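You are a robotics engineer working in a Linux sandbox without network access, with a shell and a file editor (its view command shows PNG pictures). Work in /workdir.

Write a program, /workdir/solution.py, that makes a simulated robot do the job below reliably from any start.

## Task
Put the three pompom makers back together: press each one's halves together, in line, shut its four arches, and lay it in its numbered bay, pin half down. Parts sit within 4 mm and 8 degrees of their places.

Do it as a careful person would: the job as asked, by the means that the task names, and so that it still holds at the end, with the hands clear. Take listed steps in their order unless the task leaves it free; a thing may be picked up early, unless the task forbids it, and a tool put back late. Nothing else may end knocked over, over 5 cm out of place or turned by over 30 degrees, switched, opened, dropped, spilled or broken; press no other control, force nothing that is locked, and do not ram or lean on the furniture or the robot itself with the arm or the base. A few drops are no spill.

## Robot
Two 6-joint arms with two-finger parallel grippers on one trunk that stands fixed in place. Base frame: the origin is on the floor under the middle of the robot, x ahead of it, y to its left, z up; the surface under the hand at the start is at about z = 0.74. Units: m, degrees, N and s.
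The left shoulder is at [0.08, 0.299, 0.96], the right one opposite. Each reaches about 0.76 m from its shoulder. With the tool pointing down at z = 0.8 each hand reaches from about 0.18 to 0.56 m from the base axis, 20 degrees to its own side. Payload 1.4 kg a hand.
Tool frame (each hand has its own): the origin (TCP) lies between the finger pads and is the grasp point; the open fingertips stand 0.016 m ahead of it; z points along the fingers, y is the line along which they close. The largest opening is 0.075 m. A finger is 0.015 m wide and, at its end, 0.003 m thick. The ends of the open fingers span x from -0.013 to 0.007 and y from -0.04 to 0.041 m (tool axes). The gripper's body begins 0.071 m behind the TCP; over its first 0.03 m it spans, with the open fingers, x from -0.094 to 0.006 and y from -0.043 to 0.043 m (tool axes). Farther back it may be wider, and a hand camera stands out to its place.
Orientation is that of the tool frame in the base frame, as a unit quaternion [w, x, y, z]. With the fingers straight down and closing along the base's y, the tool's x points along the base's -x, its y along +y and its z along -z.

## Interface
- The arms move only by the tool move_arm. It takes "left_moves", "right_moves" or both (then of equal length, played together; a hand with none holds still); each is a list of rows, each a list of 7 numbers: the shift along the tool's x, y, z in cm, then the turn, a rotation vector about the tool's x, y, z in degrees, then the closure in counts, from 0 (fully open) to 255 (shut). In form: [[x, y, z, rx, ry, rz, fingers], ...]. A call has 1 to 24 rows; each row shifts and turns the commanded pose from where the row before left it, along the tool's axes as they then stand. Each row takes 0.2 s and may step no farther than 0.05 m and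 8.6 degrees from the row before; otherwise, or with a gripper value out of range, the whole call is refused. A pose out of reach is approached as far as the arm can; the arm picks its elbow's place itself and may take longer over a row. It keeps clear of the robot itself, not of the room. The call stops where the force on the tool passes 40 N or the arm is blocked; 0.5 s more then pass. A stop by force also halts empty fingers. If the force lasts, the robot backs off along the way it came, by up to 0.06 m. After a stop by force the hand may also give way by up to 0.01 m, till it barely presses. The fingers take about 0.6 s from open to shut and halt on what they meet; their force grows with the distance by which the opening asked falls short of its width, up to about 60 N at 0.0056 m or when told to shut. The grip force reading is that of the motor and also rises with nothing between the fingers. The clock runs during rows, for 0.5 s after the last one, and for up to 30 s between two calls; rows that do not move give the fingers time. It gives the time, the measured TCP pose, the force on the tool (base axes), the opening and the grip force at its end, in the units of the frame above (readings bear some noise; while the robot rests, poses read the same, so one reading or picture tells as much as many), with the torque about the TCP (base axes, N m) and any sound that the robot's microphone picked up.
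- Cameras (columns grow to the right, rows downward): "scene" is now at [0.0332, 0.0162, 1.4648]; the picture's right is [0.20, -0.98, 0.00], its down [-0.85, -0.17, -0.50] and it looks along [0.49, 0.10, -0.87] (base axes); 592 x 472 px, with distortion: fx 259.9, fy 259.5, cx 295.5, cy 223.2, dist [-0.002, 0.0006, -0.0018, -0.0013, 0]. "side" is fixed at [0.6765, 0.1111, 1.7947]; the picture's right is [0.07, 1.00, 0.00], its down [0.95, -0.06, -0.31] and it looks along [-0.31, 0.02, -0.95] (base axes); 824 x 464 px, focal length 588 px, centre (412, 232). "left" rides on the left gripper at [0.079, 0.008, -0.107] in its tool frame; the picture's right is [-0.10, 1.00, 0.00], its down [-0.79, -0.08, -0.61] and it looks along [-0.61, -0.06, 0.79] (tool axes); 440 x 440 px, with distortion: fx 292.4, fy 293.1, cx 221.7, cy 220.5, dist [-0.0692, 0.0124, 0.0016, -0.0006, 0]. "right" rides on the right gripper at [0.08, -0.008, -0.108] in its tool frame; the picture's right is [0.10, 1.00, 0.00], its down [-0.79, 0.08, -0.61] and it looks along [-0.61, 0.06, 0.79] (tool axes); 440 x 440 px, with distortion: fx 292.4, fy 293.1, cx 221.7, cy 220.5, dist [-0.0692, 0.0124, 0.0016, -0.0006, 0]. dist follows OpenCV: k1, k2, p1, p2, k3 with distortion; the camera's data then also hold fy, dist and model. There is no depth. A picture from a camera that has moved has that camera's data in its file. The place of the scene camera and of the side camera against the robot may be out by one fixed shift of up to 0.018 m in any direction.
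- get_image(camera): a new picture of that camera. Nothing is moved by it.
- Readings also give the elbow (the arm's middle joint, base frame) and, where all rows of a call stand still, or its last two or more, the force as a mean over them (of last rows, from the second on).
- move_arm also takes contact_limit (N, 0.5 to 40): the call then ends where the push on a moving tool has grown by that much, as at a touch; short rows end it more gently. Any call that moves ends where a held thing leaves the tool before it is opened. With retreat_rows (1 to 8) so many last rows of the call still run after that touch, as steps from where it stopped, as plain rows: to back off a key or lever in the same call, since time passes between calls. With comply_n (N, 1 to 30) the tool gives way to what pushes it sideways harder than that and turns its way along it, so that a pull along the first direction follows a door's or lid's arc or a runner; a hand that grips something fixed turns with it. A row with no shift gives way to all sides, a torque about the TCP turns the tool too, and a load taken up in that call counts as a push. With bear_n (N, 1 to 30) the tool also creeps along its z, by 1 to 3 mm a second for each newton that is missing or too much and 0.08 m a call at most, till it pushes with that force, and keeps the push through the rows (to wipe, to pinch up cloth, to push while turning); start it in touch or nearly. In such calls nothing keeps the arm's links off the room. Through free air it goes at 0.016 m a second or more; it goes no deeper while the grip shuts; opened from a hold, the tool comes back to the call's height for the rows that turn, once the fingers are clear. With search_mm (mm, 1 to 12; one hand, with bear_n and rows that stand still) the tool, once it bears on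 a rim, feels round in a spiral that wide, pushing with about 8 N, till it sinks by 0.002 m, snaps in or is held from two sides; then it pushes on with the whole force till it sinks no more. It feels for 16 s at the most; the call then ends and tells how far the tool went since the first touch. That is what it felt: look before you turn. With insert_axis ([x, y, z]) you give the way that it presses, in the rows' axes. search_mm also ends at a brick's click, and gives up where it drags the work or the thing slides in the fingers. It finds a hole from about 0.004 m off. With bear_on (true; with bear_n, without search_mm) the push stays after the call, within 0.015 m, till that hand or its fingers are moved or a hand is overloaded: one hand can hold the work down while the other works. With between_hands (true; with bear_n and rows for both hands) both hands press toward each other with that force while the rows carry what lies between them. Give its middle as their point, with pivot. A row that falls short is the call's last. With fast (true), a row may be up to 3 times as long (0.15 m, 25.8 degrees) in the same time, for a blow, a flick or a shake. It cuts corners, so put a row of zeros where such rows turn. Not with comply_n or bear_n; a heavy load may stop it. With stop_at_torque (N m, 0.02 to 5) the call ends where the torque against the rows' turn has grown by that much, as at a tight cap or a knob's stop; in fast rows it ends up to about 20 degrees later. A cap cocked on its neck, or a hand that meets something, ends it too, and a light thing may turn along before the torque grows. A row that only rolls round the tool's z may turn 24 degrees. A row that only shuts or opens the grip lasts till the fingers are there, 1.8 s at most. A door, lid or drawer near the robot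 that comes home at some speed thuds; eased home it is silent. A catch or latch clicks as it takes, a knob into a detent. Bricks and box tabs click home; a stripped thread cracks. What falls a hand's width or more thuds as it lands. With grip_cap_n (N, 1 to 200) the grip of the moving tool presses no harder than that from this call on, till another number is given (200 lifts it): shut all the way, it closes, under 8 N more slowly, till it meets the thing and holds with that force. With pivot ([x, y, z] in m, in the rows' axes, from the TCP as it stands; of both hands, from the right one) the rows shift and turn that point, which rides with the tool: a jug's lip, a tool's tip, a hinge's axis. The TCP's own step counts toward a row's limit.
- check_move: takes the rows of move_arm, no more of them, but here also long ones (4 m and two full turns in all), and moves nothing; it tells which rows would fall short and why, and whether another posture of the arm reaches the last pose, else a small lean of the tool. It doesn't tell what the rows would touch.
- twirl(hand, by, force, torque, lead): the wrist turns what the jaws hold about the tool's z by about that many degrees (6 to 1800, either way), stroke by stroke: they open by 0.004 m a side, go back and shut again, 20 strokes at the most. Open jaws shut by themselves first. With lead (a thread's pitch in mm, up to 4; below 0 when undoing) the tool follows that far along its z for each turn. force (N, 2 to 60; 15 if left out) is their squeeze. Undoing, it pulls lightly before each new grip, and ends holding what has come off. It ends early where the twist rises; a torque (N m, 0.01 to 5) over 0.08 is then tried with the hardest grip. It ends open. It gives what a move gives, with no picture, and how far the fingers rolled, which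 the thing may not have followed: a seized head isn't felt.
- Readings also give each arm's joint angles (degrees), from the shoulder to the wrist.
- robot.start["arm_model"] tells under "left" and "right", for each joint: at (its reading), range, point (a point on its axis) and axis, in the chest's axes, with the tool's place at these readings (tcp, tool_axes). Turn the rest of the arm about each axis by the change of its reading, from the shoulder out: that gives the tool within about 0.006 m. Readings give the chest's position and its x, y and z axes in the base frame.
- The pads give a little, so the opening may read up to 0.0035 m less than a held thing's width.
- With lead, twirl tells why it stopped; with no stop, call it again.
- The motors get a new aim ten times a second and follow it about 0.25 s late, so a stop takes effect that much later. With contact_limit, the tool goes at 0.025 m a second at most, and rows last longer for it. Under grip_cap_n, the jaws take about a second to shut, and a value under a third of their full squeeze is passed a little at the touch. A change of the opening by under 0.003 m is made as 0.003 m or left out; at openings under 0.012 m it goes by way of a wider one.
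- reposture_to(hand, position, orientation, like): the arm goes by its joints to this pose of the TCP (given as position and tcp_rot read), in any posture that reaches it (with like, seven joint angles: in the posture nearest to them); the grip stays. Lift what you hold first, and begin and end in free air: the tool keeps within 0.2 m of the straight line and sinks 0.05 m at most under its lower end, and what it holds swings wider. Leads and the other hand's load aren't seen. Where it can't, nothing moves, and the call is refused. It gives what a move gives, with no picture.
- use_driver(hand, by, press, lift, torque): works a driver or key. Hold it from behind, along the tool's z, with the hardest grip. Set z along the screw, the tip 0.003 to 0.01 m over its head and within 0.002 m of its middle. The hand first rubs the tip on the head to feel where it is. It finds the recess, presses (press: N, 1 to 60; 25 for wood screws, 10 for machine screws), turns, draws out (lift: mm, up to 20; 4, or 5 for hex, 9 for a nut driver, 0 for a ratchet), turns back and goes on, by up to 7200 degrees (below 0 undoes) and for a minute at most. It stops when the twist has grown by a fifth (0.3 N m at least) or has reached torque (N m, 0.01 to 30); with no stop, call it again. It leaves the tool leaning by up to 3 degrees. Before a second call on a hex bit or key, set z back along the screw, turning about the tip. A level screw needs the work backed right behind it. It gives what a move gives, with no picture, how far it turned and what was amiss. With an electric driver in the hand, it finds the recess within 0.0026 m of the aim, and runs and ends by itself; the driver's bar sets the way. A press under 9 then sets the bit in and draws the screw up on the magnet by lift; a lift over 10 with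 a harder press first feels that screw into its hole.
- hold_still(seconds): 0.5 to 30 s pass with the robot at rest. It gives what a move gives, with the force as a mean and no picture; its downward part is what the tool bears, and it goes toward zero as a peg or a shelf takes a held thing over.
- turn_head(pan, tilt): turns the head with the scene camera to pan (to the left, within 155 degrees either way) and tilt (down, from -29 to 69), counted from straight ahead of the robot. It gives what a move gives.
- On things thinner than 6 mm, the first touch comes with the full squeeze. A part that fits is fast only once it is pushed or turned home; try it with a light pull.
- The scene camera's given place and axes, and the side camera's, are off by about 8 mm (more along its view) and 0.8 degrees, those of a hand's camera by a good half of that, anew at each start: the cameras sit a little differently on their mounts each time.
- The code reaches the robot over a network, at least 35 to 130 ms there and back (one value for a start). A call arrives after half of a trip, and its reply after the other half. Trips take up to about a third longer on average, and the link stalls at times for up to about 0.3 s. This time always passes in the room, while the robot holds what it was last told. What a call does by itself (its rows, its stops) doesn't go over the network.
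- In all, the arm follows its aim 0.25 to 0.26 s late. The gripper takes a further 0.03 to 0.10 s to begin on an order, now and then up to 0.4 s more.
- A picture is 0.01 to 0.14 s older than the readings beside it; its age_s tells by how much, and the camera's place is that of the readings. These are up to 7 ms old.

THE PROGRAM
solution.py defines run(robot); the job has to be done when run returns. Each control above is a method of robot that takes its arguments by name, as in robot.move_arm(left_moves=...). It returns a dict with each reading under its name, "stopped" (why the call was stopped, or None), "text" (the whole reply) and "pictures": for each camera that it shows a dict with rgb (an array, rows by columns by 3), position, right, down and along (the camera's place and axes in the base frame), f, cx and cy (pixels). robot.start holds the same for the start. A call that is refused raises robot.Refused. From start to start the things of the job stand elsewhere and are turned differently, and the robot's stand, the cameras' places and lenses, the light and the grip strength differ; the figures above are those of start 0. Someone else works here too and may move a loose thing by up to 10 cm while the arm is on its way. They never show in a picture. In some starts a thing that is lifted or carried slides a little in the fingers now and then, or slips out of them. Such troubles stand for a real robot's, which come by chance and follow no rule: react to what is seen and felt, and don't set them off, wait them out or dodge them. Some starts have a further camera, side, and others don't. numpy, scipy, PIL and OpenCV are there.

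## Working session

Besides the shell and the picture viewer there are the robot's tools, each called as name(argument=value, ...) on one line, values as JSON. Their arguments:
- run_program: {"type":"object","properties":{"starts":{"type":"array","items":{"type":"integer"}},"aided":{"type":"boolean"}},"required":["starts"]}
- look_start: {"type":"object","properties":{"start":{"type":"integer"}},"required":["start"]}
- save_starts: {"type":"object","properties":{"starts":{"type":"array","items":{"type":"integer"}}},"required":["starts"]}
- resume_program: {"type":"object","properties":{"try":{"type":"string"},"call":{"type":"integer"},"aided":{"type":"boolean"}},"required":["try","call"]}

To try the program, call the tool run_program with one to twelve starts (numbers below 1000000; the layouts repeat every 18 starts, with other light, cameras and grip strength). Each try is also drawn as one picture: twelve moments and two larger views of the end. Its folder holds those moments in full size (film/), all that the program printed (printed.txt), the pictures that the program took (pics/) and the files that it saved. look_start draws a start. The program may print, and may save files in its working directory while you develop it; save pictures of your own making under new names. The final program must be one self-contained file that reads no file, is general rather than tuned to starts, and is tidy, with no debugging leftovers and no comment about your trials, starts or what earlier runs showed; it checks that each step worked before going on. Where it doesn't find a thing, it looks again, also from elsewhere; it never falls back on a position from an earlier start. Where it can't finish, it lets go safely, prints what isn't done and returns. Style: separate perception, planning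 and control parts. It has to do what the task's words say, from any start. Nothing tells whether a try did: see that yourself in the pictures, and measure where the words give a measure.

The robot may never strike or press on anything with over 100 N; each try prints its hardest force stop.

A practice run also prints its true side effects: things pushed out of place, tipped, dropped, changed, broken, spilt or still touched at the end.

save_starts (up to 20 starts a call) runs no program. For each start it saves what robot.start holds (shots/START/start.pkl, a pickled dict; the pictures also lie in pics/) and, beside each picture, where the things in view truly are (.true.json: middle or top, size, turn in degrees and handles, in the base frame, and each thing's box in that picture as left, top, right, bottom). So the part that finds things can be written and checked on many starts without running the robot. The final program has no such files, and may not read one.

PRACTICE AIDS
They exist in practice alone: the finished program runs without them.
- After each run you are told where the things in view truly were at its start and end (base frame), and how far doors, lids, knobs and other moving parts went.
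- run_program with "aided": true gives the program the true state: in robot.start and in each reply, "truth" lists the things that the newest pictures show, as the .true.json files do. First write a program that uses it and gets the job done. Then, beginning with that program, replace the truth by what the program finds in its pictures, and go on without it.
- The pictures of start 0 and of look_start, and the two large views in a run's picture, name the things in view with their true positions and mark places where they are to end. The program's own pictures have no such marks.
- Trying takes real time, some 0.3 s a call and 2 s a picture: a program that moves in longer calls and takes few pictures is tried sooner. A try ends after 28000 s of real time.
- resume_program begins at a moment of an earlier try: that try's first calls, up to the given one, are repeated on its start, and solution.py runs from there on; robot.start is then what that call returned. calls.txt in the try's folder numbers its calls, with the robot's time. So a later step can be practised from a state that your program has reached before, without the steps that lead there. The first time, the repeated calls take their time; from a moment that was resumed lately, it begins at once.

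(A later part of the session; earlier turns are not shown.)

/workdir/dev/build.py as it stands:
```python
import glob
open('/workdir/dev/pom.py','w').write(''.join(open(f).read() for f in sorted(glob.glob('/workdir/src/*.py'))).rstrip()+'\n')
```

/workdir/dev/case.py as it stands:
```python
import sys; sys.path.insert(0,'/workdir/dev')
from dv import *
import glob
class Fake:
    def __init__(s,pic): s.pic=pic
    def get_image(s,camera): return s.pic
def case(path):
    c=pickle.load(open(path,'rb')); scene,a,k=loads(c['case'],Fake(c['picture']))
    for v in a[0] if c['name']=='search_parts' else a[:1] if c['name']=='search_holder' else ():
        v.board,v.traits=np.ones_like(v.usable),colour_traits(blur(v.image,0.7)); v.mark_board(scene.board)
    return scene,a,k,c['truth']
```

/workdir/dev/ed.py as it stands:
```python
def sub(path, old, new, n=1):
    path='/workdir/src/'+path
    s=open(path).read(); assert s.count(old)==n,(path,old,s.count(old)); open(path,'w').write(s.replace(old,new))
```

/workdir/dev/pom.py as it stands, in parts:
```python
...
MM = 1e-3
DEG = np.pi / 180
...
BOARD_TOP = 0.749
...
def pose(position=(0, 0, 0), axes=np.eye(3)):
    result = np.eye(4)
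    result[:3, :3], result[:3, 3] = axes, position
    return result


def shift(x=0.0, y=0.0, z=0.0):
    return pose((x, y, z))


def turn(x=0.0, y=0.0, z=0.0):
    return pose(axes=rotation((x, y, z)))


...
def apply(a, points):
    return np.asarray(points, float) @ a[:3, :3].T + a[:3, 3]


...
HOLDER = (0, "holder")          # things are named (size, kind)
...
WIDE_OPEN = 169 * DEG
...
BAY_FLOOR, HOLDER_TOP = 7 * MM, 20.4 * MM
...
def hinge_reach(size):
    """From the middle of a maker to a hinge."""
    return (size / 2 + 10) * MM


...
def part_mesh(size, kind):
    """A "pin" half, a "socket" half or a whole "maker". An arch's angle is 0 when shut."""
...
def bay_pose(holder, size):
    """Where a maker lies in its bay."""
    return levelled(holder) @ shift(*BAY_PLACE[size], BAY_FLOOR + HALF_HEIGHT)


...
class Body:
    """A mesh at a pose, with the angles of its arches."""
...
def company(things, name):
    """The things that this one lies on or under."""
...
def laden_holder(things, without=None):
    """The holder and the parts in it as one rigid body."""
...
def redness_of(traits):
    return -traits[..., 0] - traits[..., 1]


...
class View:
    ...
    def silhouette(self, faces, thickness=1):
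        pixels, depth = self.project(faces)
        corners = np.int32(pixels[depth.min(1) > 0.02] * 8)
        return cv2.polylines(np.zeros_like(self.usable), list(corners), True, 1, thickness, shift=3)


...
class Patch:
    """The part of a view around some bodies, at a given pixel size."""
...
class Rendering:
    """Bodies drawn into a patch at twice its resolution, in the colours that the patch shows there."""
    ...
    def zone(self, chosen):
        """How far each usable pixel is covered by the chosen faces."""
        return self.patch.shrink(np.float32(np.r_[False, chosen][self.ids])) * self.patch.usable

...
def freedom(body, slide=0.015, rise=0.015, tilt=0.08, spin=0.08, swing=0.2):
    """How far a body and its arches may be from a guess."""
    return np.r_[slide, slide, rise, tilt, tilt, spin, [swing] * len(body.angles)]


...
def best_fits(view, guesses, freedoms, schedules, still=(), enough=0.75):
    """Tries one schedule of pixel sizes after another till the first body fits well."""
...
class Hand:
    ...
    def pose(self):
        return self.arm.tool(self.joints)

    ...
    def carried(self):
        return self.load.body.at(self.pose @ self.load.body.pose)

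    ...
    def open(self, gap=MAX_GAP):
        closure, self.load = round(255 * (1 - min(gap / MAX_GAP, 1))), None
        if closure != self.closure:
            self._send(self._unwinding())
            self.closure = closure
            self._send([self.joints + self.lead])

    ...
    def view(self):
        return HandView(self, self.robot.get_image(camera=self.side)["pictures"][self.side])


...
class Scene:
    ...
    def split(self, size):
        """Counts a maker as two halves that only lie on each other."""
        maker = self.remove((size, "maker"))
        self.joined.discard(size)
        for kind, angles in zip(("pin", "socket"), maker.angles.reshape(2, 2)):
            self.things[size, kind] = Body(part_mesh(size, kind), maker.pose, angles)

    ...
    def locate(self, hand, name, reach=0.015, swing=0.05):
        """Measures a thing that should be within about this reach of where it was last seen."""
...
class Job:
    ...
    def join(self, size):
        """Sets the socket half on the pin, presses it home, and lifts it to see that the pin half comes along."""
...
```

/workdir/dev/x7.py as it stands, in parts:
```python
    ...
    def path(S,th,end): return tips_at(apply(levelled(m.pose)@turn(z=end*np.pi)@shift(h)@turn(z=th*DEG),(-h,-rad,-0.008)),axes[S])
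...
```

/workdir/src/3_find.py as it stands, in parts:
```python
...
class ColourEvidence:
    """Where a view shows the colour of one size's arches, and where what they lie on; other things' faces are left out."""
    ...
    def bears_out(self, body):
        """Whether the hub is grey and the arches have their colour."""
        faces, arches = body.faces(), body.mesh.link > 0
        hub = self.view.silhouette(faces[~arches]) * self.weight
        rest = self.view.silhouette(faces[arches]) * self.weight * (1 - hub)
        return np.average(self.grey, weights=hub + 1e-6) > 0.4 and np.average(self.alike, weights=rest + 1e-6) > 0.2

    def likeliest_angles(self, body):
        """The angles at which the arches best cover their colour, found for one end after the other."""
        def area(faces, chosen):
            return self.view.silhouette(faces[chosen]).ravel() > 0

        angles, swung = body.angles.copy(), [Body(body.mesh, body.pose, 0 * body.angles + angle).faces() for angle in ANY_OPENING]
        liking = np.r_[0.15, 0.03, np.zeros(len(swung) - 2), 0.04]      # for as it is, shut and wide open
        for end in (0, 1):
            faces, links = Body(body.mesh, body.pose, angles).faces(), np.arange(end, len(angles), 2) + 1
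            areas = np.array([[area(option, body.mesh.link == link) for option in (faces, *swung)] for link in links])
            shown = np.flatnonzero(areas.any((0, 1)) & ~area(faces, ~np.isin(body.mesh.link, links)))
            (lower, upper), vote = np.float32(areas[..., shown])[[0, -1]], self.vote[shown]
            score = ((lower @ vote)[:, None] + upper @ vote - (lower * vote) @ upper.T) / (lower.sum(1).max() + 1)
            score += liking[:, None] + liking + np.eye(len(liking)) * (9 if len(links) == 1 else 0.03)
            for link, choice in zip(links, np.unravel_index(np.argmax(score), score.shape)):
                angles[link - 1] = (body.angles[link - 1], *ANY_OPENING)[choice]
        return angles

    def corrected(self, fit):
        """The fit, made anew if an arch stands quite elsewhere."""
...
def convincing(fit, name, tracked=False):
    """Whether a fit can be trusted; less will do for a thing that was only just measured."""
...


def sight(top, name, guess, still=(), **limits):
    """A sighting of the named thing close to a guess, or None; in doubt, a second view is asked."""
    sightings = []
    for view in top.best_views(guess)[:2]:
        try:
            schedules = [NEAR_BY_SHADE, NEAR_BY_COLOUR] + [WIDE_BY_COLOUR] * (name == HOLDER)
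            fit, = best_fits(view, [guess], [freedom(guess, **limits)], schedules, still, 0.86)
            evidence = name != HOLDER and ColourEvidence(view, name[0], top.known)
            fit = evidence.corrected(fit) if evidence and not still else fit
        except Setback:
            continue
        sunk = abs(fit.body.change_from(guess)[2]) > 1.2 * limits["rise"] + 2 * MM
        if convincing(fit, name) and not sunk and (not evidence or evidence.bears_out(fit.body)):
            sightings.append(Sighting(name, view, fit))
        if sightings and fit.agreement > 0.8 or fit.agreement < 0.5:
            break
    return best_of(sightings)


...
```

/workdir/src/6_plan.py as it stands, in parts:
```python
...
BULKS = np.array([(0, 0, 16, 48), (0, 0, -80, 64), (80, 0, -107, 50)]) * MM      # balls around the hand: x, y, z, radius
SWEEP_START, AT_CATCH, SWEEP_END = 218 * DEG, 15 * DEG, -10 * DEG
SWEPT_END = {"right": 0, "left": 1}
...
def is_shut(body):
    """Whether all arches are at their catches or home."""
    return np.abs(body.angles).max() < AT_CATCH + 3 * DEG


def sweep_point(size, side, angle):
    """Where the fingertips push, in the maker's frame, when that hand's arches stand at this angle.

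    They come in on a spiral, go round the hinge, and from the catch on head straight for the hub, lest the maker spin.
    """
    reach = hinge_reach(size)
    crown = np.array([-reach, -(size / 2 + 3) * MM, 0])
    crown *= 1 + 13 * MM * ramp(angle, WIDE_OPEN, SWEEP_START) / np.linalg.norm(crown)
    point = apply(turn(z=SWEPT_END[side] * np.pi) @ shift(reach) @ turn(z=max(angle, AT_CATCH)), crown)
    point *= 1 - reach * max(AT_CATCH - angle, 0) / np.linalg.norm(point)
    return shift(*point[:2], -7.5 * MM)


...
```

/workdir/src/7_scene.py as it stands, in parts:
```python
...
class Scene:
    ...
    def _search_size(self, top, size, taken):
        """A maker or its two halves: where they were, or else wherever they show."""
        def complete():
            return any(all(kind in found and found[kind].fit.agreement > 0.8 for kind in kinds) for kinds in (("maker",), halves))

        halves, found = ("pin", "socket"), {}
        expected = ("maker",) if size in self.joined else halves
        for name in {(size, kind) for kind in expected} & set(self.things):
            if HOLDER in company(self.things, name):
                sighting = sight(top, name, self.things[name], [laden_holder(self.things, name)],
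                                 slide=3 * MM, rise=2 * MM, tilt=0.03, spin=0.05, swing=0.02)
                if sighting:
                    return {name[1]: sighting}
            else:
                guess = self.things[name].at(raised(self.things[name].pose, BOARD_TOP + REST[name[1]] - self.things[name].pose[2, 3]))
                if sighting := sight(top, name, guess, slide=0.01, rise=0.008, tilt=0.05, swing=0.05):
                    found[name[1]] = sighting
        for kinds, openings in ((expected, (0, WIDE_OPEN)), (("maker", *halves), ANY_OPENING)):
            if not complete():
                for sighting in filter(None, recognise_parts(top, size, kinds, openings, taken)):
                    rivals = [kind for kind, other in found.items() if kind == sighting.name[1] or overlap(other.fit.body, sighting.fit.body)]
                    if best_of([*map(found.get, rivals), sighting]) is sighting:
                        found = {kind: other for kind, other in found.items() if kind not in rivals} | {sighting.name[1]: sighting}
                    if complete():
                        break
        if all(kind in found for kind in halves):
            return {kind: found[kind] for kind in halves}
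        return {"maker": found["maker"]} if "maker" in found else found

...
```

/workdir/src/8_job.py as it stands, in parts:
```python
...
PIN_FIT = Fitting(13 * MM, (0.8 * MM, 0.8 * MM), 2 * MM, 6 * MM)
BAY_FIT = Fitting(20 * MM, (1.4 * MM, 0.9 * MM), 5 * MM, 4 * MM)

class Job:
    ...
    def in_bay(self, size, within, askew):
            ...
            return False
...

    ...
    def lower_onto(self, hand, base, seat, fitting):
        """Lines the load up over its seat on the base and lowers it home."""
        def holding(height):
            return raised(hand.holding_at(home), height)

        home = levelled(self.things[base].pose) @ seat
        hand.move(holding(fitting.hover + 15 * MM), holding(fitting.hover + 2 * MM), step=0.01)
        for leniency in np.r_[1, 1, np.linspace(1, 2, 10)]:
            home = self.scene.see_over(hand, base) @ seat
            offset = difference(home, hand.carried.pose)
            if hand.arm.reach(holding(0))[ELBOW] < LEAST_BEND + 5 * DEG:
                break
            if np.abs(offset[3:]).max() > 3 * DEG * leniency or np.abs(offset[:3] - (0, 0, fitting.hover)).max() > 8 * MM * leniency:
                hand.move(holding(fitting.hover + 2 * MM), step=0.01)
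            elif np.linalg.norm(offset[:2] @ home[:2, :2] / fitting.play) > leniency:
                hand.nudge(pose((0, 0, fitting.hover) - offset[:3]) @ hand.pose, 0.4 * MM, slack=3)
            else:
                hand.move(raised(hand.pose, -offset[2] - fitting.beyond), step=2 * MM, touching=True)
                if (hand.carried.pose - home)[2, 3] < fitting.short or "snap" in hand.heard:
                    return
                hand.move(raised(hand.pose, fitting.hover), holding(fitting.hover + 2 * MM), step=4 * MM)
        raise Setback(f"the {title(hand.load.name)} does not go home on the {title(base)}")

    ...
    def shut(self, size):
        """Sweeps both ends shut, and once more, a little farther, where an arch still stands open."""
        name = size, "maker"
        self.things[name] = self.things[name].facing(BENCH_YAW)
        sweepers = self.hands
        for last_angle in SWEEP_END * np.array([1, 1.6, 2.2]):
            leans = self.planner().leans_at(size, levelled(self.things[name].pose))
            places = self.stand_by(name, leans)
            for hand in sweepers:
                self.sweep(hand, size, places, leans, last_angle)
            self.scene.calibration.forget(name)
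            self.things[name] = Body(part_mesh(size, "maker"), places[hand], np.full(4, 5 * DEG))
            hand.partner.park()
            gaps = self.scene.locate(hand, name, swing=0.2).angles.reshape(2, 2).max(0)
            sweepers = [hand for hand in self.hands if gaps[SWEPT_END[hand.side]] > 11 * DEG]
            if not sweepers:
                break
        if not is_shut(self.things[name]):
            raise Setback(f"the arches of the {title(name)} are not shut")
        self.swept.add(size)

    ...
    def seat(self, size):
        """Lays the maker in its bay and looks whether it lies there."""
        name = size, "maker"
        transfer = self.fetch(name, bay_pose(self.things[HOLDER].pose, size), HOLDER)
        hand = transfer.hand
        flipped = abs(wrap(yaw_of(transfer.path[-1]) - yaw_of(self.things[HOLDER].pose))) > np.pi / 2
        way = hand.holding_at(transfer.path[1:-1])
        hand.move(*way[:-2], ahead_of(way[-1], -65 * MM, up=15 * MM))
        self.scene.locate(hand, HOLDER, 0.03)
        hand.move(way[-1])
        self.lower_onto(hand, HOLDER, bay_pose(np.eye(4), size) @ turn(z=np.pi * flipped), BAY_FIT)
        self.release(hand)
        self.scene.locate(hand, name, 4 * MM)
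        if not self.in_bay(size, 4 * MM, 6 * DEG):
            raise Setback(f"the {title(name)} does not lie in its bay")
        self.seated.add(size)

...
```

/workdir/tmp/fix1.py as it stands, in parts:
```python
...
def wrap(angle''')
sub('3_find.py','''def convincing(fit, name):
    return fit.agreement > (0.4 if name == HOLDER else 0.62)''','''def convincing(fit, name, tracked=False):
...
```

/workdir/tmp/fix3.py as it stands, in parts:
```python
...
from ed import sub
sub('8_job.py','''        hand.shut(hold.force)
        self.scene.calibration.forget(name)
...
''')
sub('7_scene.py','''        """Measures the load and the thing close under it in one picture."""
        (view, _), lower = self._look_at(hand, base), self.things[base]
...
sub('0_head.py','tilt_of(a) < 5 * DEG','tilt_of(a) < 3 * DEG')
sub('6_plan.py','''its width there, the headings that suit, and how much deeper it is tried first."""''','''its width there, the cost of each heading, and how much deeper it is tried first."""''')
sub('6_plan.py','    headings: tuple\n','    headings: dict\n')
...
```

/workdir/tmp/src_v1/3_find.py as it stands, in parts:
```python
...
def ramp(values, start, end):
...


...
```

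```bash
cd /workdir; cat > /tmp/ed4.py <<'EOF'
import sys; sys.path.insert(0,'/workdir/dev')
from ed import sub
sub('6_plan.py','SWEEP_START, AT_CATCH, SWEEP_END = 218 * DEG, 15 * DEG, -10 * DEG','SWEEP_START, SWEEP_END = 218 * DEG, -9 * DEG')
sub('6_plan.py','''    """Where the fingertips push, in the maker's frame, when that hand's arches stand at this angle.

    They come in on a spiral, go round the hinge, and from the catch on head straight for the hub, lest the maker spin.
    """
    reach = hinge_reach(size)
    crown = np.array([-reach, -(size / 2 + 3) * MM, 0])
    crown *= 1 + 13 * MM * ramp(angle, WIDE_OPEN, SWEEP_START) / np.linalg.norm(crown)
    point = apply(turn(z=SWEPT_END[side] * np.pi) @ shift(reach) @ turn(z=max(angle, AT_CATCH)), crown)
    point *= 1 - reach * max(AT_CATCH - angle, 0) / np.linalg.norm(point)
    return shift(*point[:2], -7.5 * MM)
''','''    """Where the fingertips push, in the maker's frame, when that hand's arches stand at this angle; they come in on a spiral."""
    hinge = turn(z=SWEPT_END[side] * np.pi) @ shift(hinge_reach(size), 0, -8 * MM) @ turn(z=angle)
    crown = np.array([-hinge_reach(size), -(size / 2 + 3) * MM, 0])
    return pose(apply(hinge, crown * (1 + 13 * MM * ramp(angle, WIDE_OPEN, SWEEP_START) / np.linalg.norm(crown))))
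''')
sub('6_plan.py','< AT_CATCH + 3 * DEG','< 18 * DEG')
sub('8_job.py','gaps[SWEPT_END[hand.side]] > 11 * DEG]','gaps[SWEPT_END[hand.side]] > 13 * DEG]')
sub('3_find.py','''    def likeliest_angles(self, body):''','''    def hides_wood(self, body):
        """Whether what should stand out of the holder is any less red than the holder."""
        faces = body.faces()
        shown = self.view.silhouette(faces[faces[..., 2].min(1) > BOARD_TOP + HOLDER_TOP + 2 * MM]) * self.weight
        return shown.any() and np.average(redness_of(self.view.traits), weights=shown) < 0.03

    def likeliest_angles(self, body):''')
sub('3_find.py','''def sight(top, name, guess, still=(), **limits):
    """A sighting of the named thing close to a guess, or None; in doubt, a second view is asked."""''','''def sight(top, name, guess, holder=None, **limits):
    """A sighting of the named thing close to a guess, on the board or in a holder, or None; in doubt, a second view is asked."""''')
sub('3_find.py','''            fit, = best_fits(view, [guess], [freedom(guess, **limits)], schedules, still, 0.86)
            evidence = name != HOLDER and ColourEvidence(view, name[0], top.known)
            fit = evidence.corrected(fit) if evidence and not still else fit
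''','''            fit, = best_fits(view, [guess], [freedom(guess, **limits)], schedules, [holder] if holder else [], 0.86)
            evidence = name != HOLDER and ColourEvidence(view, name[0], top.known)
            fit = evidence.corrected(fit) if evidence and not holder else fit
''')
sub('3_find.py','''        if convincing(fit, name) and not sunk and (not evidence or evidence.bears_out(fit.body)):
''','''        shows = not evidence or (evidence.hides_wood if holder else evidence.bears_out)(fit.body)
        if convincing(fit, name) and shows and not sunk:
''')
sub('7_scene.py','''sighting = sight(top, name, self.things[name], [laden_holder(self.things, name)],''','''sighting = sight(top, name, self.things[name], laden_holder(self.things, name),''')
sub('7_scene.py','''        expected = ("maker",) if size in self.joined else halves
''','''        expected = ("maker",) if size in self.joined else halves
        if size in self.joined:
            in_its_bay = Body(part_mesh(size, "maker"), bay_pose(self.things[HOLDER].pose, size), np.zeros(4))
            self.things.setdefault((size, "maker"), in_its_bay)
''')
sub('8_job.py','5 * MM, 4 * MM)','5 * MM, 2.4 * MM)')
sub('8_job.py','''                if (hand.carried.pose - home)[2, 3] < fitting.short or "snap" in hand.heard:''','''                if (hand.carried.pose - home)[2, 3] < fitting.short * np.sqrt(leniency) or "snap" in hand.heard:''')
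sub('8_job.py','self.in_bay(size, 4 * MM, 6 * DEG)','self.in_bay(size, (7 * MM, 5 * MM, 3.5 * MM), 5 * DEG)')
EOF
python /tmp/ed4.py; python dev/build.py; dev/lg.sh 030_start146 408 434 200 | grep -v "^#4[0-9]* *[Hpms][0-9]* (" | cut -c1-200;  dev/lg.sh 030_start152 46 59 200; dev/lg.sh 030_start149 463 466 200
```

```text
#408  locate l p38 0.94[0.5 0.1 0.5 | -0.2 0.6 0.1] -> (329.0,83.5,15.6 yaw -70.1 tilt 0.5) [172. 168.] lm1 chi 1.0/0.0 err [ 6.   -2.45 -0.35] -1 tt0
#408 ROUTE s38 left cost 12.3 pitch 40 head -150 False (569.9,82.5,1.6 yaw 87.3 tilt 7.4) -> (353.0,-246.0,0.0 yaw 90.0 tilt 0.0)
#411  locate l s38 FAILED 0.56[19.8 -0.6 -6.0 | -1.5 12.8 -8.5] ; .. -> (569.9,82.5,1.6 yaw 87.3 tilt 7.4) [ -5. 163.] -- err [190.21 608.53   3.6 ] -38 tt5
#411 JOINED 38 FAILED [  56.67 -612.    -18.     14.  ]
#411 !!! Looking again, because the 38 mm socket half is not where it was.
#428 SURVEY 5 fits [0.93, 0.68, 0.68, 0.89, 0.96]
#428 ROUTE s38 left cost 11.7 pitch 35 head -150 False (569.1,84.3,2.7 yaw 86.6 tilt 7.9) -> (353.0,-216.0,0.0 yaw 90.0 tilt 0.0)
#432  locate l s38 FAILED 0.57[27.7 -14.4 -23.9 | -6.4 6.5 -7.5] ; .. -> (569.1,84.3,2.7 yaw 86.6 tilt 7.9) [ -6. 162.] -- err [189.44 610.27   4.7 ] -38 tt5
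#432 JOINED 38 FAILED [  56.67 -612.    -18.     14.  ]
#432 !!! Looking again, because the 38 mm socket half is not where it was.
#46  locate l p48 0.26[3.1 43.5 -19.4 | -11.0 9.0 3.3] ; .. -> (598.4,192.4,-2.6 yaw 169.0 tilt 4.2) [174.  -0.] lm3 chi 10.1/10.3 err [ 46.1  -52.96 -18.55] -1 tt0
#58  shut l gap 0.0
#58 !!! Looking again, because the grip on the 48 mm pin half failed.
#463  locate r s58 0.86[-1.8 0.3 0.9 | 0.6 0.2 0.6] -> (324.2,-254.0,0.2 yaw 177.2 tilt 1.0) [170. 169.] lm5 chi 1.5/1.0 err [-15.83   5.01   0.22] 0 tt0
#465  locate r s58 FAILED 0.15[20.8 -2.3 -27.4 | 9.3 6.6 6.2] ; .. -> (324.2,-254.0,0.2 yaw 177.2 tilt 1.0) [170. 169.] -- err [47.17  8.35  0.22] 0 tt0
#465 JOINED 58 FAILED [ -63. -136.  -16.   37.]
#465 !!! Looking again, because the 58 mm socket half is not where it was.
```

```bash
cd /workdir; grep -E "^#(4[0-9]) " runs/030_start152/log.txt | grep locate | cut -c1-420; grep -E "SURVEY|    s38" runs/030_start146/log.txt | cut -c1-230; ls runs/030_start146/s*.jpg; python - <<'EOF'
import glob,re,numpy as np
out=[]
for d in sorted(glob.glob('/workdir/runs/02[6-9]*')+glob.glob('/workdir/runs/030*')):
    try: L=open(d+'/log.txt').read().split('\n')
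    except OSError: continue
    for l in L:
        if ' locate ' in l and 'FAILED' not in l:
            c=[(float(a),np.array(b.replace('|','').split(),float)) for a,b in re.findall(r'(?:s\) |; )(\d\.\d\d)\[(.*?)\]',l)]
            a,v=max(c,key=lambda e:e[0]); out.append((abs(v[2]),np.hypot(v[3],v[4]),np.hypot(v[0],v[1]),a,d[-3:],l.split()[0],l.split()[4]))
print(len(out))
for k in range(3): print([f"{o[k]:.1f} {o[3]} {o[4]}{o[5]}{o[6]}" for o in sorted(out,key=lambda o:-o[k])[:9]])
EOF
```

```text
#41 t=86  locate l p58 (1.6s) 0.89[-0.1 0.6 1.1 | 0.5 0.1 0.1] -> (420.3,227.9,15.9 yaw -59.8 tilt 0.2) [170. 169.] lm1 chi 0.3/0.0 err [ 2.28 -1.41 -0.06] -1 tt0
#44 t=96  locate l p48 (1.1s) 0.94[0.3 -0.7 -0.4 | 0.2 -0.5 -0.0] -> (597.1,177.1,16.2 yaw 166.7 tilt 0.2) [170. 169.] lm2 chi 0.5/0.5 err [-1.95 -4.89  0.22] -1 tt0
#46 t=99  locate l p48 (5.6s) 0.26[3.1 43.5 -19.4 | -11.0 9.0 3.3] ; 0.86[0.0 7.0 -7.9 | -0.8 -1.5 0.9] ; 0.47[0.1 16.3 21.3 | 3.0 -0.5 3.9] ; 0.85[1.6 8.3 -11.3 | 1.7 -2.4 1.5] -> (598.4,192.4,-2.6 yaw 169.0 tilt 4.2) [174.  -0.] lm3 chi 10.1/10.3 err [ 46.1  -52.96 -18.55] -1 tt0
#19 t=45 SURVEY (61.6s) 114 fits [0.94, 0.84, 0.85, 0.8, 0.8, 0.89, 0.76, 0.76, 0.77, 0.77, 0.87, 0.95, 0.84, 0.84, 0.97, 0.88, 0.86, 0.96, 0.72, 0.6, 0.83, 0.82, 0.88, 0.86, 0.85, 0.63, 0.64, 0.67, 0.66, 0.74, 0.69, 0.79, 0.71, 0
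#19 t=45     s38 (555.3,90.8,12.0 yaw 89.4 tilt 3.8) [ -4. 165.] lm1 chi 1.4/0.0 err [175.62 616.84  14.02] -36 tt5
#223 t=456 SURVEY (3.5s) 6 fits [0.95, 0.89, 0.71, 0.71, 0.87, 0.97]
#223 t=456     s38 (564.0,83.9,7.0 yaw 87.6 tilt 5.5) [ -5. 165.] lm1 chi 1.4/0.0 err [184.37 609.87   8.99] -37 tt5
#384 t=756 SURVEY (3.3s) 6 fits [0.91, 0.72, 0.72, 0.82, 0.73, 0.97]
#384 t=756     s38 (569.9,82.5,1.6 yaw 87.3 tilt 7.4) [ -5. 163.] lm1 chi 1.4/0.0 err [190.21 608.53   3.6 ] -38 tt5
#428 t=853 SURVEY (3.1s) 5 fits [0.93, 0.68, 0.68, 0.89, 0.96]
#428 t=853     s38 (569.1,84.3,2.7 yaw 86.6 tilt 7.9) [ -6. 162.] -- err [189.44 610.27   4.7 ] -38 tt5
#449 t=918 SURVEY (9.0s) 22 fits [0.93, 0.7, 0.69, 0.84, 0.96, 0.96, 0.79, 0.82, 0.83, 0.82, 0.61, 0.72, 0.54, 0.71, 0.54, 0.61, 0.58, 0.53, 0.75, 0.75, 0.83, 0.82]
#449 t=918     s38 (378.1,-529.9,-4.6 yaw 124.1 tilt 5.6) [166. 173.] -- err [-1.61 -3.94 -2.63] -1 tt5
#580 t=1201 SURVEY (2.2s) 5 fits [0.93, 0.81, 0.82, 0.82, 0.82]
runs/030_start146/s019.jpg
runs/030_start146/s223.jpg
runs/030_start146/s384.jpg
runs/030_start146/s428.jpg
runs/030_start146/s449.jpg
runs/030_start146/s580.jpg
1224
['8.5 0.87 115#312H', '8.4 0.89 129#40p38', '8.2 0.78 140#1032H', '8.0 0.85 140#1019m48', '7.9 0.86 152#46p48', '7.4 0.92 140#430p48', '6.7 0.82 129#44s38', '6.3 0.83 143#80p38', '6.1 0.77 143#124s38']
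['12.5 0.78 155#173m58', '8.9 0.76 149#201m38', '5.8 0.43 140#988H', '5.6 0.87 115#312H', '3.7 0.85 140#1019m48', '3.5 0.83 149#157m38', '3.4 0.83 143#117m38', '2.8 0.89 114#47s38', '2.8 0.8 155#420s38']
['21.2 0.83 143#80p38', '16.0 0.9 121#187H', '16.0 0.83 143#117m38', '13.4 0.85 141#49s38', '12.9 0.91 143#63p38', '12.4 0.88 134#21p48', '12.3 0.9 129#175H', '11.1 0.9 129#130H', '10.2 0.89 114#47s38']
```

```bash
cd /workdir; python - <<'EOF'
import cv2,numpy as np
a=cv2.imread('runs/030_start146/s019.jpg'); b=cv2.imread('runs/030_start152/o046.jpg'); c=cv2.imread('runs/030_start146/o411.jpg')
print(a.shape,b.shape)
top=np.hstack([a[:600,:600],a[600:,1200:]]); bot=np.hstack([cv2.resize(c,(600,600)),cv2.resize(b,(600,600))])
cv2.imwrite('tmp/m.jpg',np.vstack([top,bot]))
EOF
```

```text
(1200, 1800, 3) (880, 880, 3)
```

View /workdir/tmp/m.jpg

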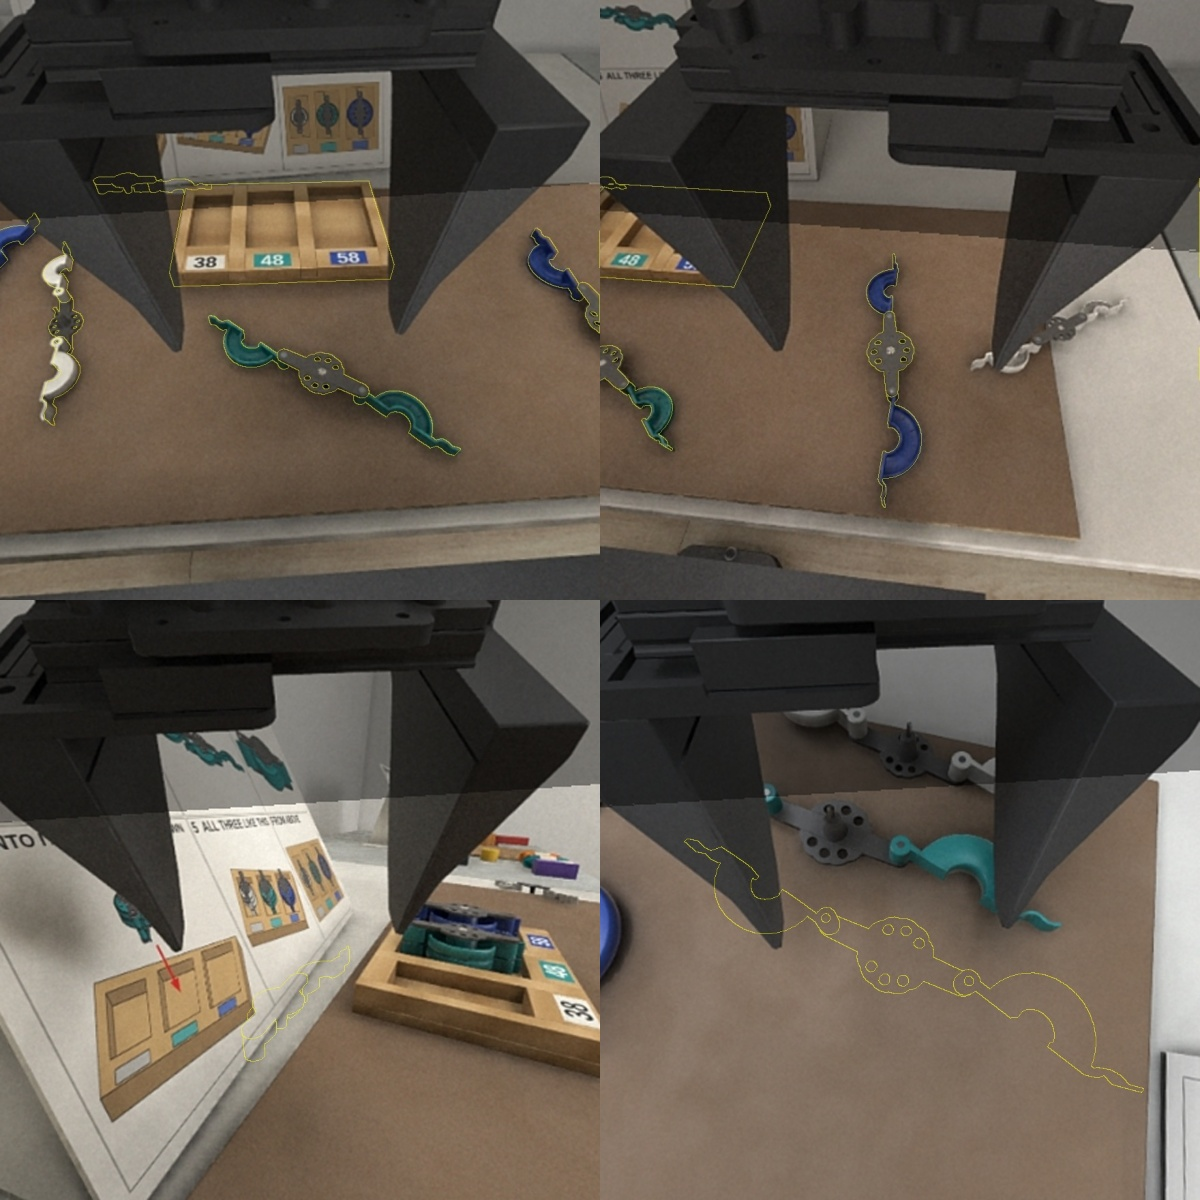

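```bash
cd /workdir; sed -n 128,300p src/2_fit.py
```

```text
    """The part of a view around some bodies, at a given pixel size."""

    def __init__(self, view, bodies, scale, shade):
        pixels, depth = view.project(np.concatenate([body.faces()[:, 0] for body in bodies]))
        pixels, margin = pixels[depth > 0.02], 10 + 4 * scale
        if not len(pixels):
            raise Setback("the thing is behind the camera")
        self.view, self.scale = view, scale
        self.corner = np.clip(pixels.min(0) - margin, 0, view.size).astype(int)
        self.width, self.height = (np.clip(pixels.max(0) + margin, 0, view.size).astype(int) - self.corner) // scale
        if min(self.width, self.height) < 4:
            raise Setback("the thing is out of view")
        window = np.s_[self.corner[1]:self.corner[1] + self.height * scale, self.corner[0]:self.corner[0] + self.width * scale]
        image = view.image[window]
        self.image = blur(self.shrink(image if shade else 100 * (image + 8) / (image + 8).mean(2, keepdims=True)), 0.55 if scale == 1 else 0.9)
        self.usable = self.shrink(view.usable[window])
        self.softness = 0.8 if scale == 1 else 1.0
        board = blur(self.shrink(view.board[window]), self.softness)
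        self.grounds = [ground for ground in (board, 1 - board) if ground.max() > 0.01]

    def shrink(self, image):
        return cv2.resize(image, (self.width, self.height), interpolation=cv2.INTER_AREA)


class Rendering:
    """Bodies drawn into a patch at twice its resolution, in the colours that the patch shows there."""

    def __init__(self, patch, bodies):
        self.patch, self.bodies = patch, bodies
        self._draw()
        self._paint()

    def _draw(self):
        patch, view = self.patch, self.patch.view
        faces = np.concatenate([body.faces() for body in self.bodies])
        normals = np.cross(faces[:, 1] - faces[:, 0], faces[:, 2] - faces[:, 0])
        pixels, depth = view.project(faces)
        facing = np.flatnonzero(((normals * (faces[:, 0] - view.camera[:3, 3])).sum(1) < -1e-14) & (depth.min(1) > 0.02))
        samples = (pixels[facing] - patch.corner + 0.5) * 2 / patch.scale - 0.5
        ids, self.nearness = rasterise(samples, depth[facing], 2 * patch.width, 2 * patch.height)
        shown = np.bincount(ids.ravel() + 1, minlength=len(facing) + 1)[1:] > 0
        if shown.sum() < 10:
            raise Setback("the thing is out of view")
        self.ids = np.r_[0, np.cumsum(shown)][ids + 1]
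        shown = facing[shown]
        self.centres = faces[shown].mean(1)
        self.normals = normals[shown] / np.linalg.norm(normals[shown], axis=1)[:, None]
        self.owner = np.repeat(np.arange(len(self.bodies)), [len(body.mesh.faces) for body in self.bodies])[shown]
        self.material = np.concatenate([body.mesh.material for body in self.bodies])[shown]
        self.link = np.concatenate([body.mesh.link for body in self.bodies])[shown]

    def _paint(self):
        """Faces of one material that lie near each other and face the same way share their colour."""
        patch, fine = self.patch, self.patch.scale == 1
        cover = blur(patch.shrink(np.float32(self.ids > 0)), patch.softness)
        bare = (cover < 0.04) * patch.usable
        self.background = sum(ground[..., None] * filled_in(patch.image, bare * (ground > 0.95), 2.0 if fine else 5.0)
                              for ground in patch.grounds)
        rows, columns = np.nonzero(self.ids)
        face, pixel = self.ids[rows, columns] - 1, rows // 2 * patch.width + columns // 2
        gather = sparse.csr_matrix((patch.usable.ravel()[pixel] + np.float32(1e-4), (face, pixel)),
                                   shape=(len(self.centres), patch.width * patch.height))
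        traits = np.float32(np.c_[self.normals / (0.3 if fine else 0.8), (self.centres - self.centres.mean(0)) / (0.015 if fine else 0.06)])
        kinds = self.material + 16 * self.owner
        share = []
        for kind in np.unique(kinds):
            own = np.flatnonzero(kinds == kind)
            norm = (traits[own] ** 2).sum(1) / 2
            likeness = np.exp(traits[own] @ traits[own].T - norm[:, None] - norm) + 1e-4
            share.append((own, likeness / (likeness @ np.asarray(gather[own].sum(1)))))
        self.colours, residual = np.zeros((len(self.centres) + 1, 3), np.float32), patch.image
        for _ in range(3):
            sums = gather @ residual.reshape(-1, 3)
            for own, weights in share:
                self.colours[own + 1] = (self.colours[own + 1] + weights @ sums[own]).clip(0, 255)
            self.image = blur(patch.shrink(self.colours[self.ids]), patch.softness) + (1 - cover)[..., None] * self.background
            residual = patch.image - self.image

    def zone(self, chosen):
        """How far each usable pixel is covered by the chosen faces."""
        return self.patch.shrink(np.float32(np.r_[False, chosen][self.ids])) * self.patch.usable

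    def telling(self):
        """The usable pixels, less the labels' digits, which are not drawn."""
        return self.patch.usable * (blur(self.zone(self.material == DIGITS), 1.3) < 0.1)

    def sensitivity(self, count):
        """Change of each pixel's opponent colours with each freedom of the first bodies."""
        patch, view = self.patch, self.patch.view
        rates = []
        for index, body in enumerate(self.bodies[:count]):
            rates.append(body.motion(self.centres, self.link) * (self.owner == index)[:, None, None])
        rates = np.concatenate(rates, 1) @ view.camera[:3, :3]
        local = apply(inverse(view.camera), self.centres)[:, None]
        flow = np.float32((rates[..., :2] - rates[..., 2:] * local[..., :2] / local[..., 2:]) / local[..., 2:] * view.focal / patch.scale)
        total = 0
        for axis, (down, right) in enumerate(((0, 1), (1, 0))):
            y, x = np.nonzero(self.ids[:2 * patch.height - down, :2 * patch.width - right] != self.ids[down:, right:])
            a, b, behind = self.ids[y, x], self.ids[y + down, x + right], self.background[y // 2, x // 2]
            step = np.where(a[:, None] > 0, self.colours[a], behind) - np.where(b[:, None] > 0, self.colours[b], behind)
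            front = np.where(self.nearness[y, x] > self.nearness[y + down, x + right], a, b) - 1
            change = flow[front, :, axis, None] * (step @ OPPONENT.T)[:, None] / 4
            pixel = np.r_[y // 2 * patch.width + x // 2, (y + down) // 2 * patch.width + (x + right) // 2]
            spread = sparse.csr_matrix((np.ones(len(pixel), np.float32), (pixel, np.tile(np.arange(len(a)), 2))),
                                       shape=(patch.width * patch.height, len(a)))
            total = total + spread @ change.reshape(len(a), flow.shape[1] * 3)
        total = blur(total.reshape(patch.height, patch.width, -1), patch.softness)
        return total.reshape(patch.width * patch.height, -1, 3), flow

    def agreement(self, owner):
        """Share of the picture's fine structure around a body that the rendering explains."""
        near = (blur(self.zone(self.owner == owner), 1.5) > 0.08) & (blur(self.telling(), 1.5) > 0.9)
        seen, drawn = (((image - blur(image, 2.5)) @ OPPONENT.T)[near] for image in (blur(self.patch.image, 0.7), blur(self.image, 0.7)))
        return float((seen * drawn).sum() / np.sqrt((seen ** 2).sum() * (drawn ** 2).sum() + 1e-9))


@dataclass
class Fit:
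    body: Body
    covariance: np.ndarray
    agreement: float


def freedom(body, slide=0.015, rise=0.015, tilt=0.08, spin=0.08, swing=0.2):
    """How far a body and its arches may be from a guess."""
    return np.r_[slide, slide, rise, tilt, tilt, spin, [swing] * len(body.angles)]


def fit_bodies(view, guesses, still=(), stages=WIDE_BY_SHADE, freedoms=None):
    """Moves the guessed bodies, as far as their freedoms allow, till their rendering matches the view."""
    freedoms = freedoms or [freedom(body) for body in guesses]
    stiffness, ends = np.concatenate(freedoms) ** -2.0, np.cumsum([len(f) for f in freedoms])
    bodies = list(guesses)
    for scale, iterations, shade in stages:
        patch = Patch(view, bodies, scale, shade)
        for _ in range(iterations):
            drawn = Rendering(patch, bodies + list(still) + view.fingers)
            slopes, flow = drawn.sensitivity(len(bodies))
            residual = (patch.image - drawn.image) @ OPPONENT.T
            if scale == 1:
                residual -= 0.8 * blur(residual, 4)
            active = np.flatnonzero(blur(drawn.zone(drawn.owner < len(bodies)), 1.3) * (drawn.telling() if scale == 1 else patch.usable) > 0.02)
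            if len(active) < 20:
                raise Setback("the thing is hidden")
            gain = 1 / (blur(np.maximum(patch.image, drawn.image).mean(2), 2).ravel()[active] + 40)
            misfit = ((residual.reshape(-1, 3)[active] * gain[:, None]) ** 2).sum(1)
            noise = np.percentile(misfit, 75) + 1e-6
            weight = gain * np.sqrt(patch.usable.ravel()[active] / (1 + misfit / (noise * (6 if scale == 1 else 20))) / (10 * noise))
            rows = np.float64(slopes[active] * weight[:, None, None]).transpose(1, 0, 2).reshape(len(stiffness), -1)
            strayed = np.concatenate([body.change_from(guess) for body, guess in zip(bodies, guesses)])
            covariance = np.linalg.inv(rows @ rows.T + np.diag(stiffness))
            step = 1.4 * covariance @ (rows @ (residual.reshape(-1, 3)[active] * weight[:, None]).ravel() - stiffness * strayed)
            bodies = [body.changed(change) for body, change in zip(bodies, np.split(step, ends))]
            moved = np.linalg.norm(np.einsum("fpa,p->fa", flow, step), axis=1)[drawn.owner < len(bodies)]
            if np.sqrt(np.mean(moved ** 2)) < (0.03 if scale == 1 else 0.06):
                break
    return [Fit(body, covariance[end - len(free):end, end - len(free):end], drawn.agreement(index))
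            for index, (body, free, end) in enumerate(zip(bodies, freedoms, ends))]


def best_fits(view, guesses, freedoms, schedules, still=(), enough=0.75):
    """Tries one schedule of pixel sizes after another till the first body fits well."""
    tried = []
    for stages in schedules:
        tried.append(fit_bodies(view, guesses, still, stages, freedoms))
        if tried[-1][0].agreement > enough or any(np.abs(tried[-1][0].body.change_from(fits[0].body)).max() < 3e-3 for fits in tried[:-1]):
            break
    return max(tried, key=lambda fits: fits[0].agreement)
```

```bash
cd /workdir/dev; cat > t9.py <<'EOF'
"""Contrast between arches and hub in saved locate cases."""
from case import *
import glob,collections,pom
out=[]; last={}
_bf=pom.best_fits
def bf(view,*a,**k):
    r=_bf(view,*a,**k); last.setdefault('view',view); last.setdefault('fit',r[0]); return r
pom.best_fits=bf
def contrast(view,body,size,others):
    ev=ColourEvidence(view,size,others); faces,arches=body.faces(),body.mesh.link>0
    drawn=Rendering(Patch(view,[body],1,True),[body]+view.fingers); p=drawn.patch
    tr=view.traits[p.corner[1]:p.corner[1]+p.height,p.corner[0]:p.corner[0]+p.width]
    w=ev.weight[p.corner[1]:p.corner[1]+p.height,p.corner[0]:p.corner[0]+p.width]
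    a,h=((drawn.zone((drawn.material==m)&(drawn.owner==0))*w)>0.9 for m in (ARCH,HUB))
    hub=view.silhouette(faces[~arches])*ev.weight; rest=view.silhouette(faces[arches])*ev.weight*(1-hub)
    k={38:2,48:0,58:1}[size]; T=view.traits[...,k]
    return float(np.median(tr[a][:,k])-np.median(tr[h][:,k])) if a.any() and h.any() else 9, float(np.average(T,weights=rest+1e-6)-np.average(T,weights=hub+1e-6)), ev.bears_out(body)
for d in sorted(glob.glob('/workdir/runs/'+sys.argv[1])):
    for f in sorted(glob.glob(d+'/c*locate.pkl')):
        s,a,k,tr=case(f); hand,name=a[:2]
        if name==HOLDER or (name[0]!=38 and int(f[-14:-11])%3 and '152/c046' not in f): continue
        last.clear(); ok=True; comp=company(s.things,name); others=np.concatenate([b.faces() for n,b in s.things.items() if n!=name and n not in comp] or [np.zeros((0,3,3))])
        try: s.locate(*a,**k)
        except Setback: ok=False
        if 'fit' not in last: continue
        v=last['view']; b=s.things[name] if ok else last['fit'].body
        try: out.append((name,ok,bool(comp),hand.load is not None,*contrast(v,b,name[0],others),last['fit'].agreement,f[-19:-11]))
        except Setback: pass
pickle.dump(out,open(f'/workdir/tmp/t9_{sys.argv[2]}.pkl','wb'))
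EOF
export OMP_NUM_THREADS=1; (timeout 560 python t9.py '029*' a > ../tmp/a.txt 2>&1 & timeout 560 python t9.py '030*' b > ../tmp/b.txt 2>&1; wait); cat ../tmp/a.txt ../tmp/b.txt; cat > /tmp/q.py <<'EOF'
import pickle,numpy as np
R=sum((pickle.load(open(f'/workdir/tmp/t9_{k}.pkl','rb')) for k in 'ab'),[])
for name in sorted({r[0] for r in R}):
    v=[r for r in R if r[0]==name and r[1]]
    print(name,len(v),'med',np.median([r[4] for r in v]).round(2),np.median([r[5] for r in v]).round(2),'old fails',[r[8] for r in v if not r[6]])
    print('    A',' '.join(f"{r[4]:.2f}@{r[8]}" for r in sorted(v,key=lambda r:r[4])[:4]),'| B',' '.join(f"{r[5]:.2f}@{r[8]}" for r in sorted(v,key=lambda r:r[5])[:4]))
print([(r[0],round(r[4],2),round(r[5],2),r[6],r[8]) for r in R if not r[1]])
EOF
python /tmp/q.py
```

```text
(38, 'maker') 132 med 0.36 0.21 old fails ['134/c301', '134/c303', '134/c313', '140/c118', '140/c127', '140/c184', '140/c195', '143/c113', '143/c141', '143/c145', '143/c147', '143/c158', '143/c614', '143/c616', '143/c644', '143/c733', '143/c735', '143/c759']
    A 0.02@152/c326 0.10@152/c328 0.13@134/c301 0.14@134/c246 | B 0.03@141/c168 0.04@141/c191 0.07@143/c181 0.09@141/c132
(38, 'pin') 52 med 0.96 0.72 old fails ['134/c212', '143/c029', '143/c063', '143/c080']
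    A -0.01@143/c080 0.72@141/c024 0.77@141/c022 0.79@141/c045 | B -0.01@143/c080 0.60@134/c176 0.62@141/c024 0.63@138/c041
(38, 'socket') 27 med 0.34 0.31 old fails ['143/c145']
    A -0.03@155/c420 -0.01@155/c422 0.06@140/c046 0.08@140/c048 | B 0.06@155/c420 0.07@140/c046 0.07@143/c145 0.08@155/c422
(48, 'maker') 30 med 0.69 0.5 old fails ['134/c120']
    A 0.49@152/c135 0.59@149/c423 0.60@141/c303 0.62@149/c333 | B 0.14@141/c339 0.14@134/c144 0.15@138/c363 0.16@138/c324
(48, 'pin') 18 med 0.73 0.57 old fails ['152/c046']
    A 0.00@152/c046 0.64@134/c054 0.67@146/c078 0.68@140/c258 | B 0.00@152/c046 0.51@134/c054 0.54@146/c078 0.54@141/c282
(48, 'socket') 9 med 0.65 0.64 old fails []
    A 0.51@152/c105 0.56@160/c246 0.61@155/c261 0.62@146/c024 | B 0.53@152/c105 0.55@160/c246 0.61@146/c024 0.62@155/c261
(58, 'maker') 28 med 0.59 0.21 old fails ['140/c516', '143/c540']
    A 0.49@146/c306 0.50@146/c312 0.50@149/c576 0.54@155/c141 | B 0.13@152/c468 0.14@141/c531 0.15@143/c579 0.15@138/c489
(58, 'pin') 13 med 0.57 0.49 old fails []
    A 0.50@140/c429 0.54@134/c393 0.56@129/c360 0.56@141/c387 | B 0.45@140/c429 0.46@134/c393 0.47@143/c432 0.47@141/c387
(58, 'socket') 8 med 0.59 0.54 old fails []
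    A 0.47@138/c423 0.56@141/c408 0.56@155/c066 0.59@152/c399 | B 0.46@138/c423 0.49@138/c420 0.51@141/c408 0.53@155/c066
[((38, 'pin'), -0.19, 0.11, np.False_, '143/c093'), ((38, 'socket'), 0.01, -0.0, np.False_, '146/c411'), ((38, 'socket'), -0.0, 0.01, np.False_, '146/c432'), ((58, 'socket'), -0.6, -0.42, np.False_, '149/c465')]
```

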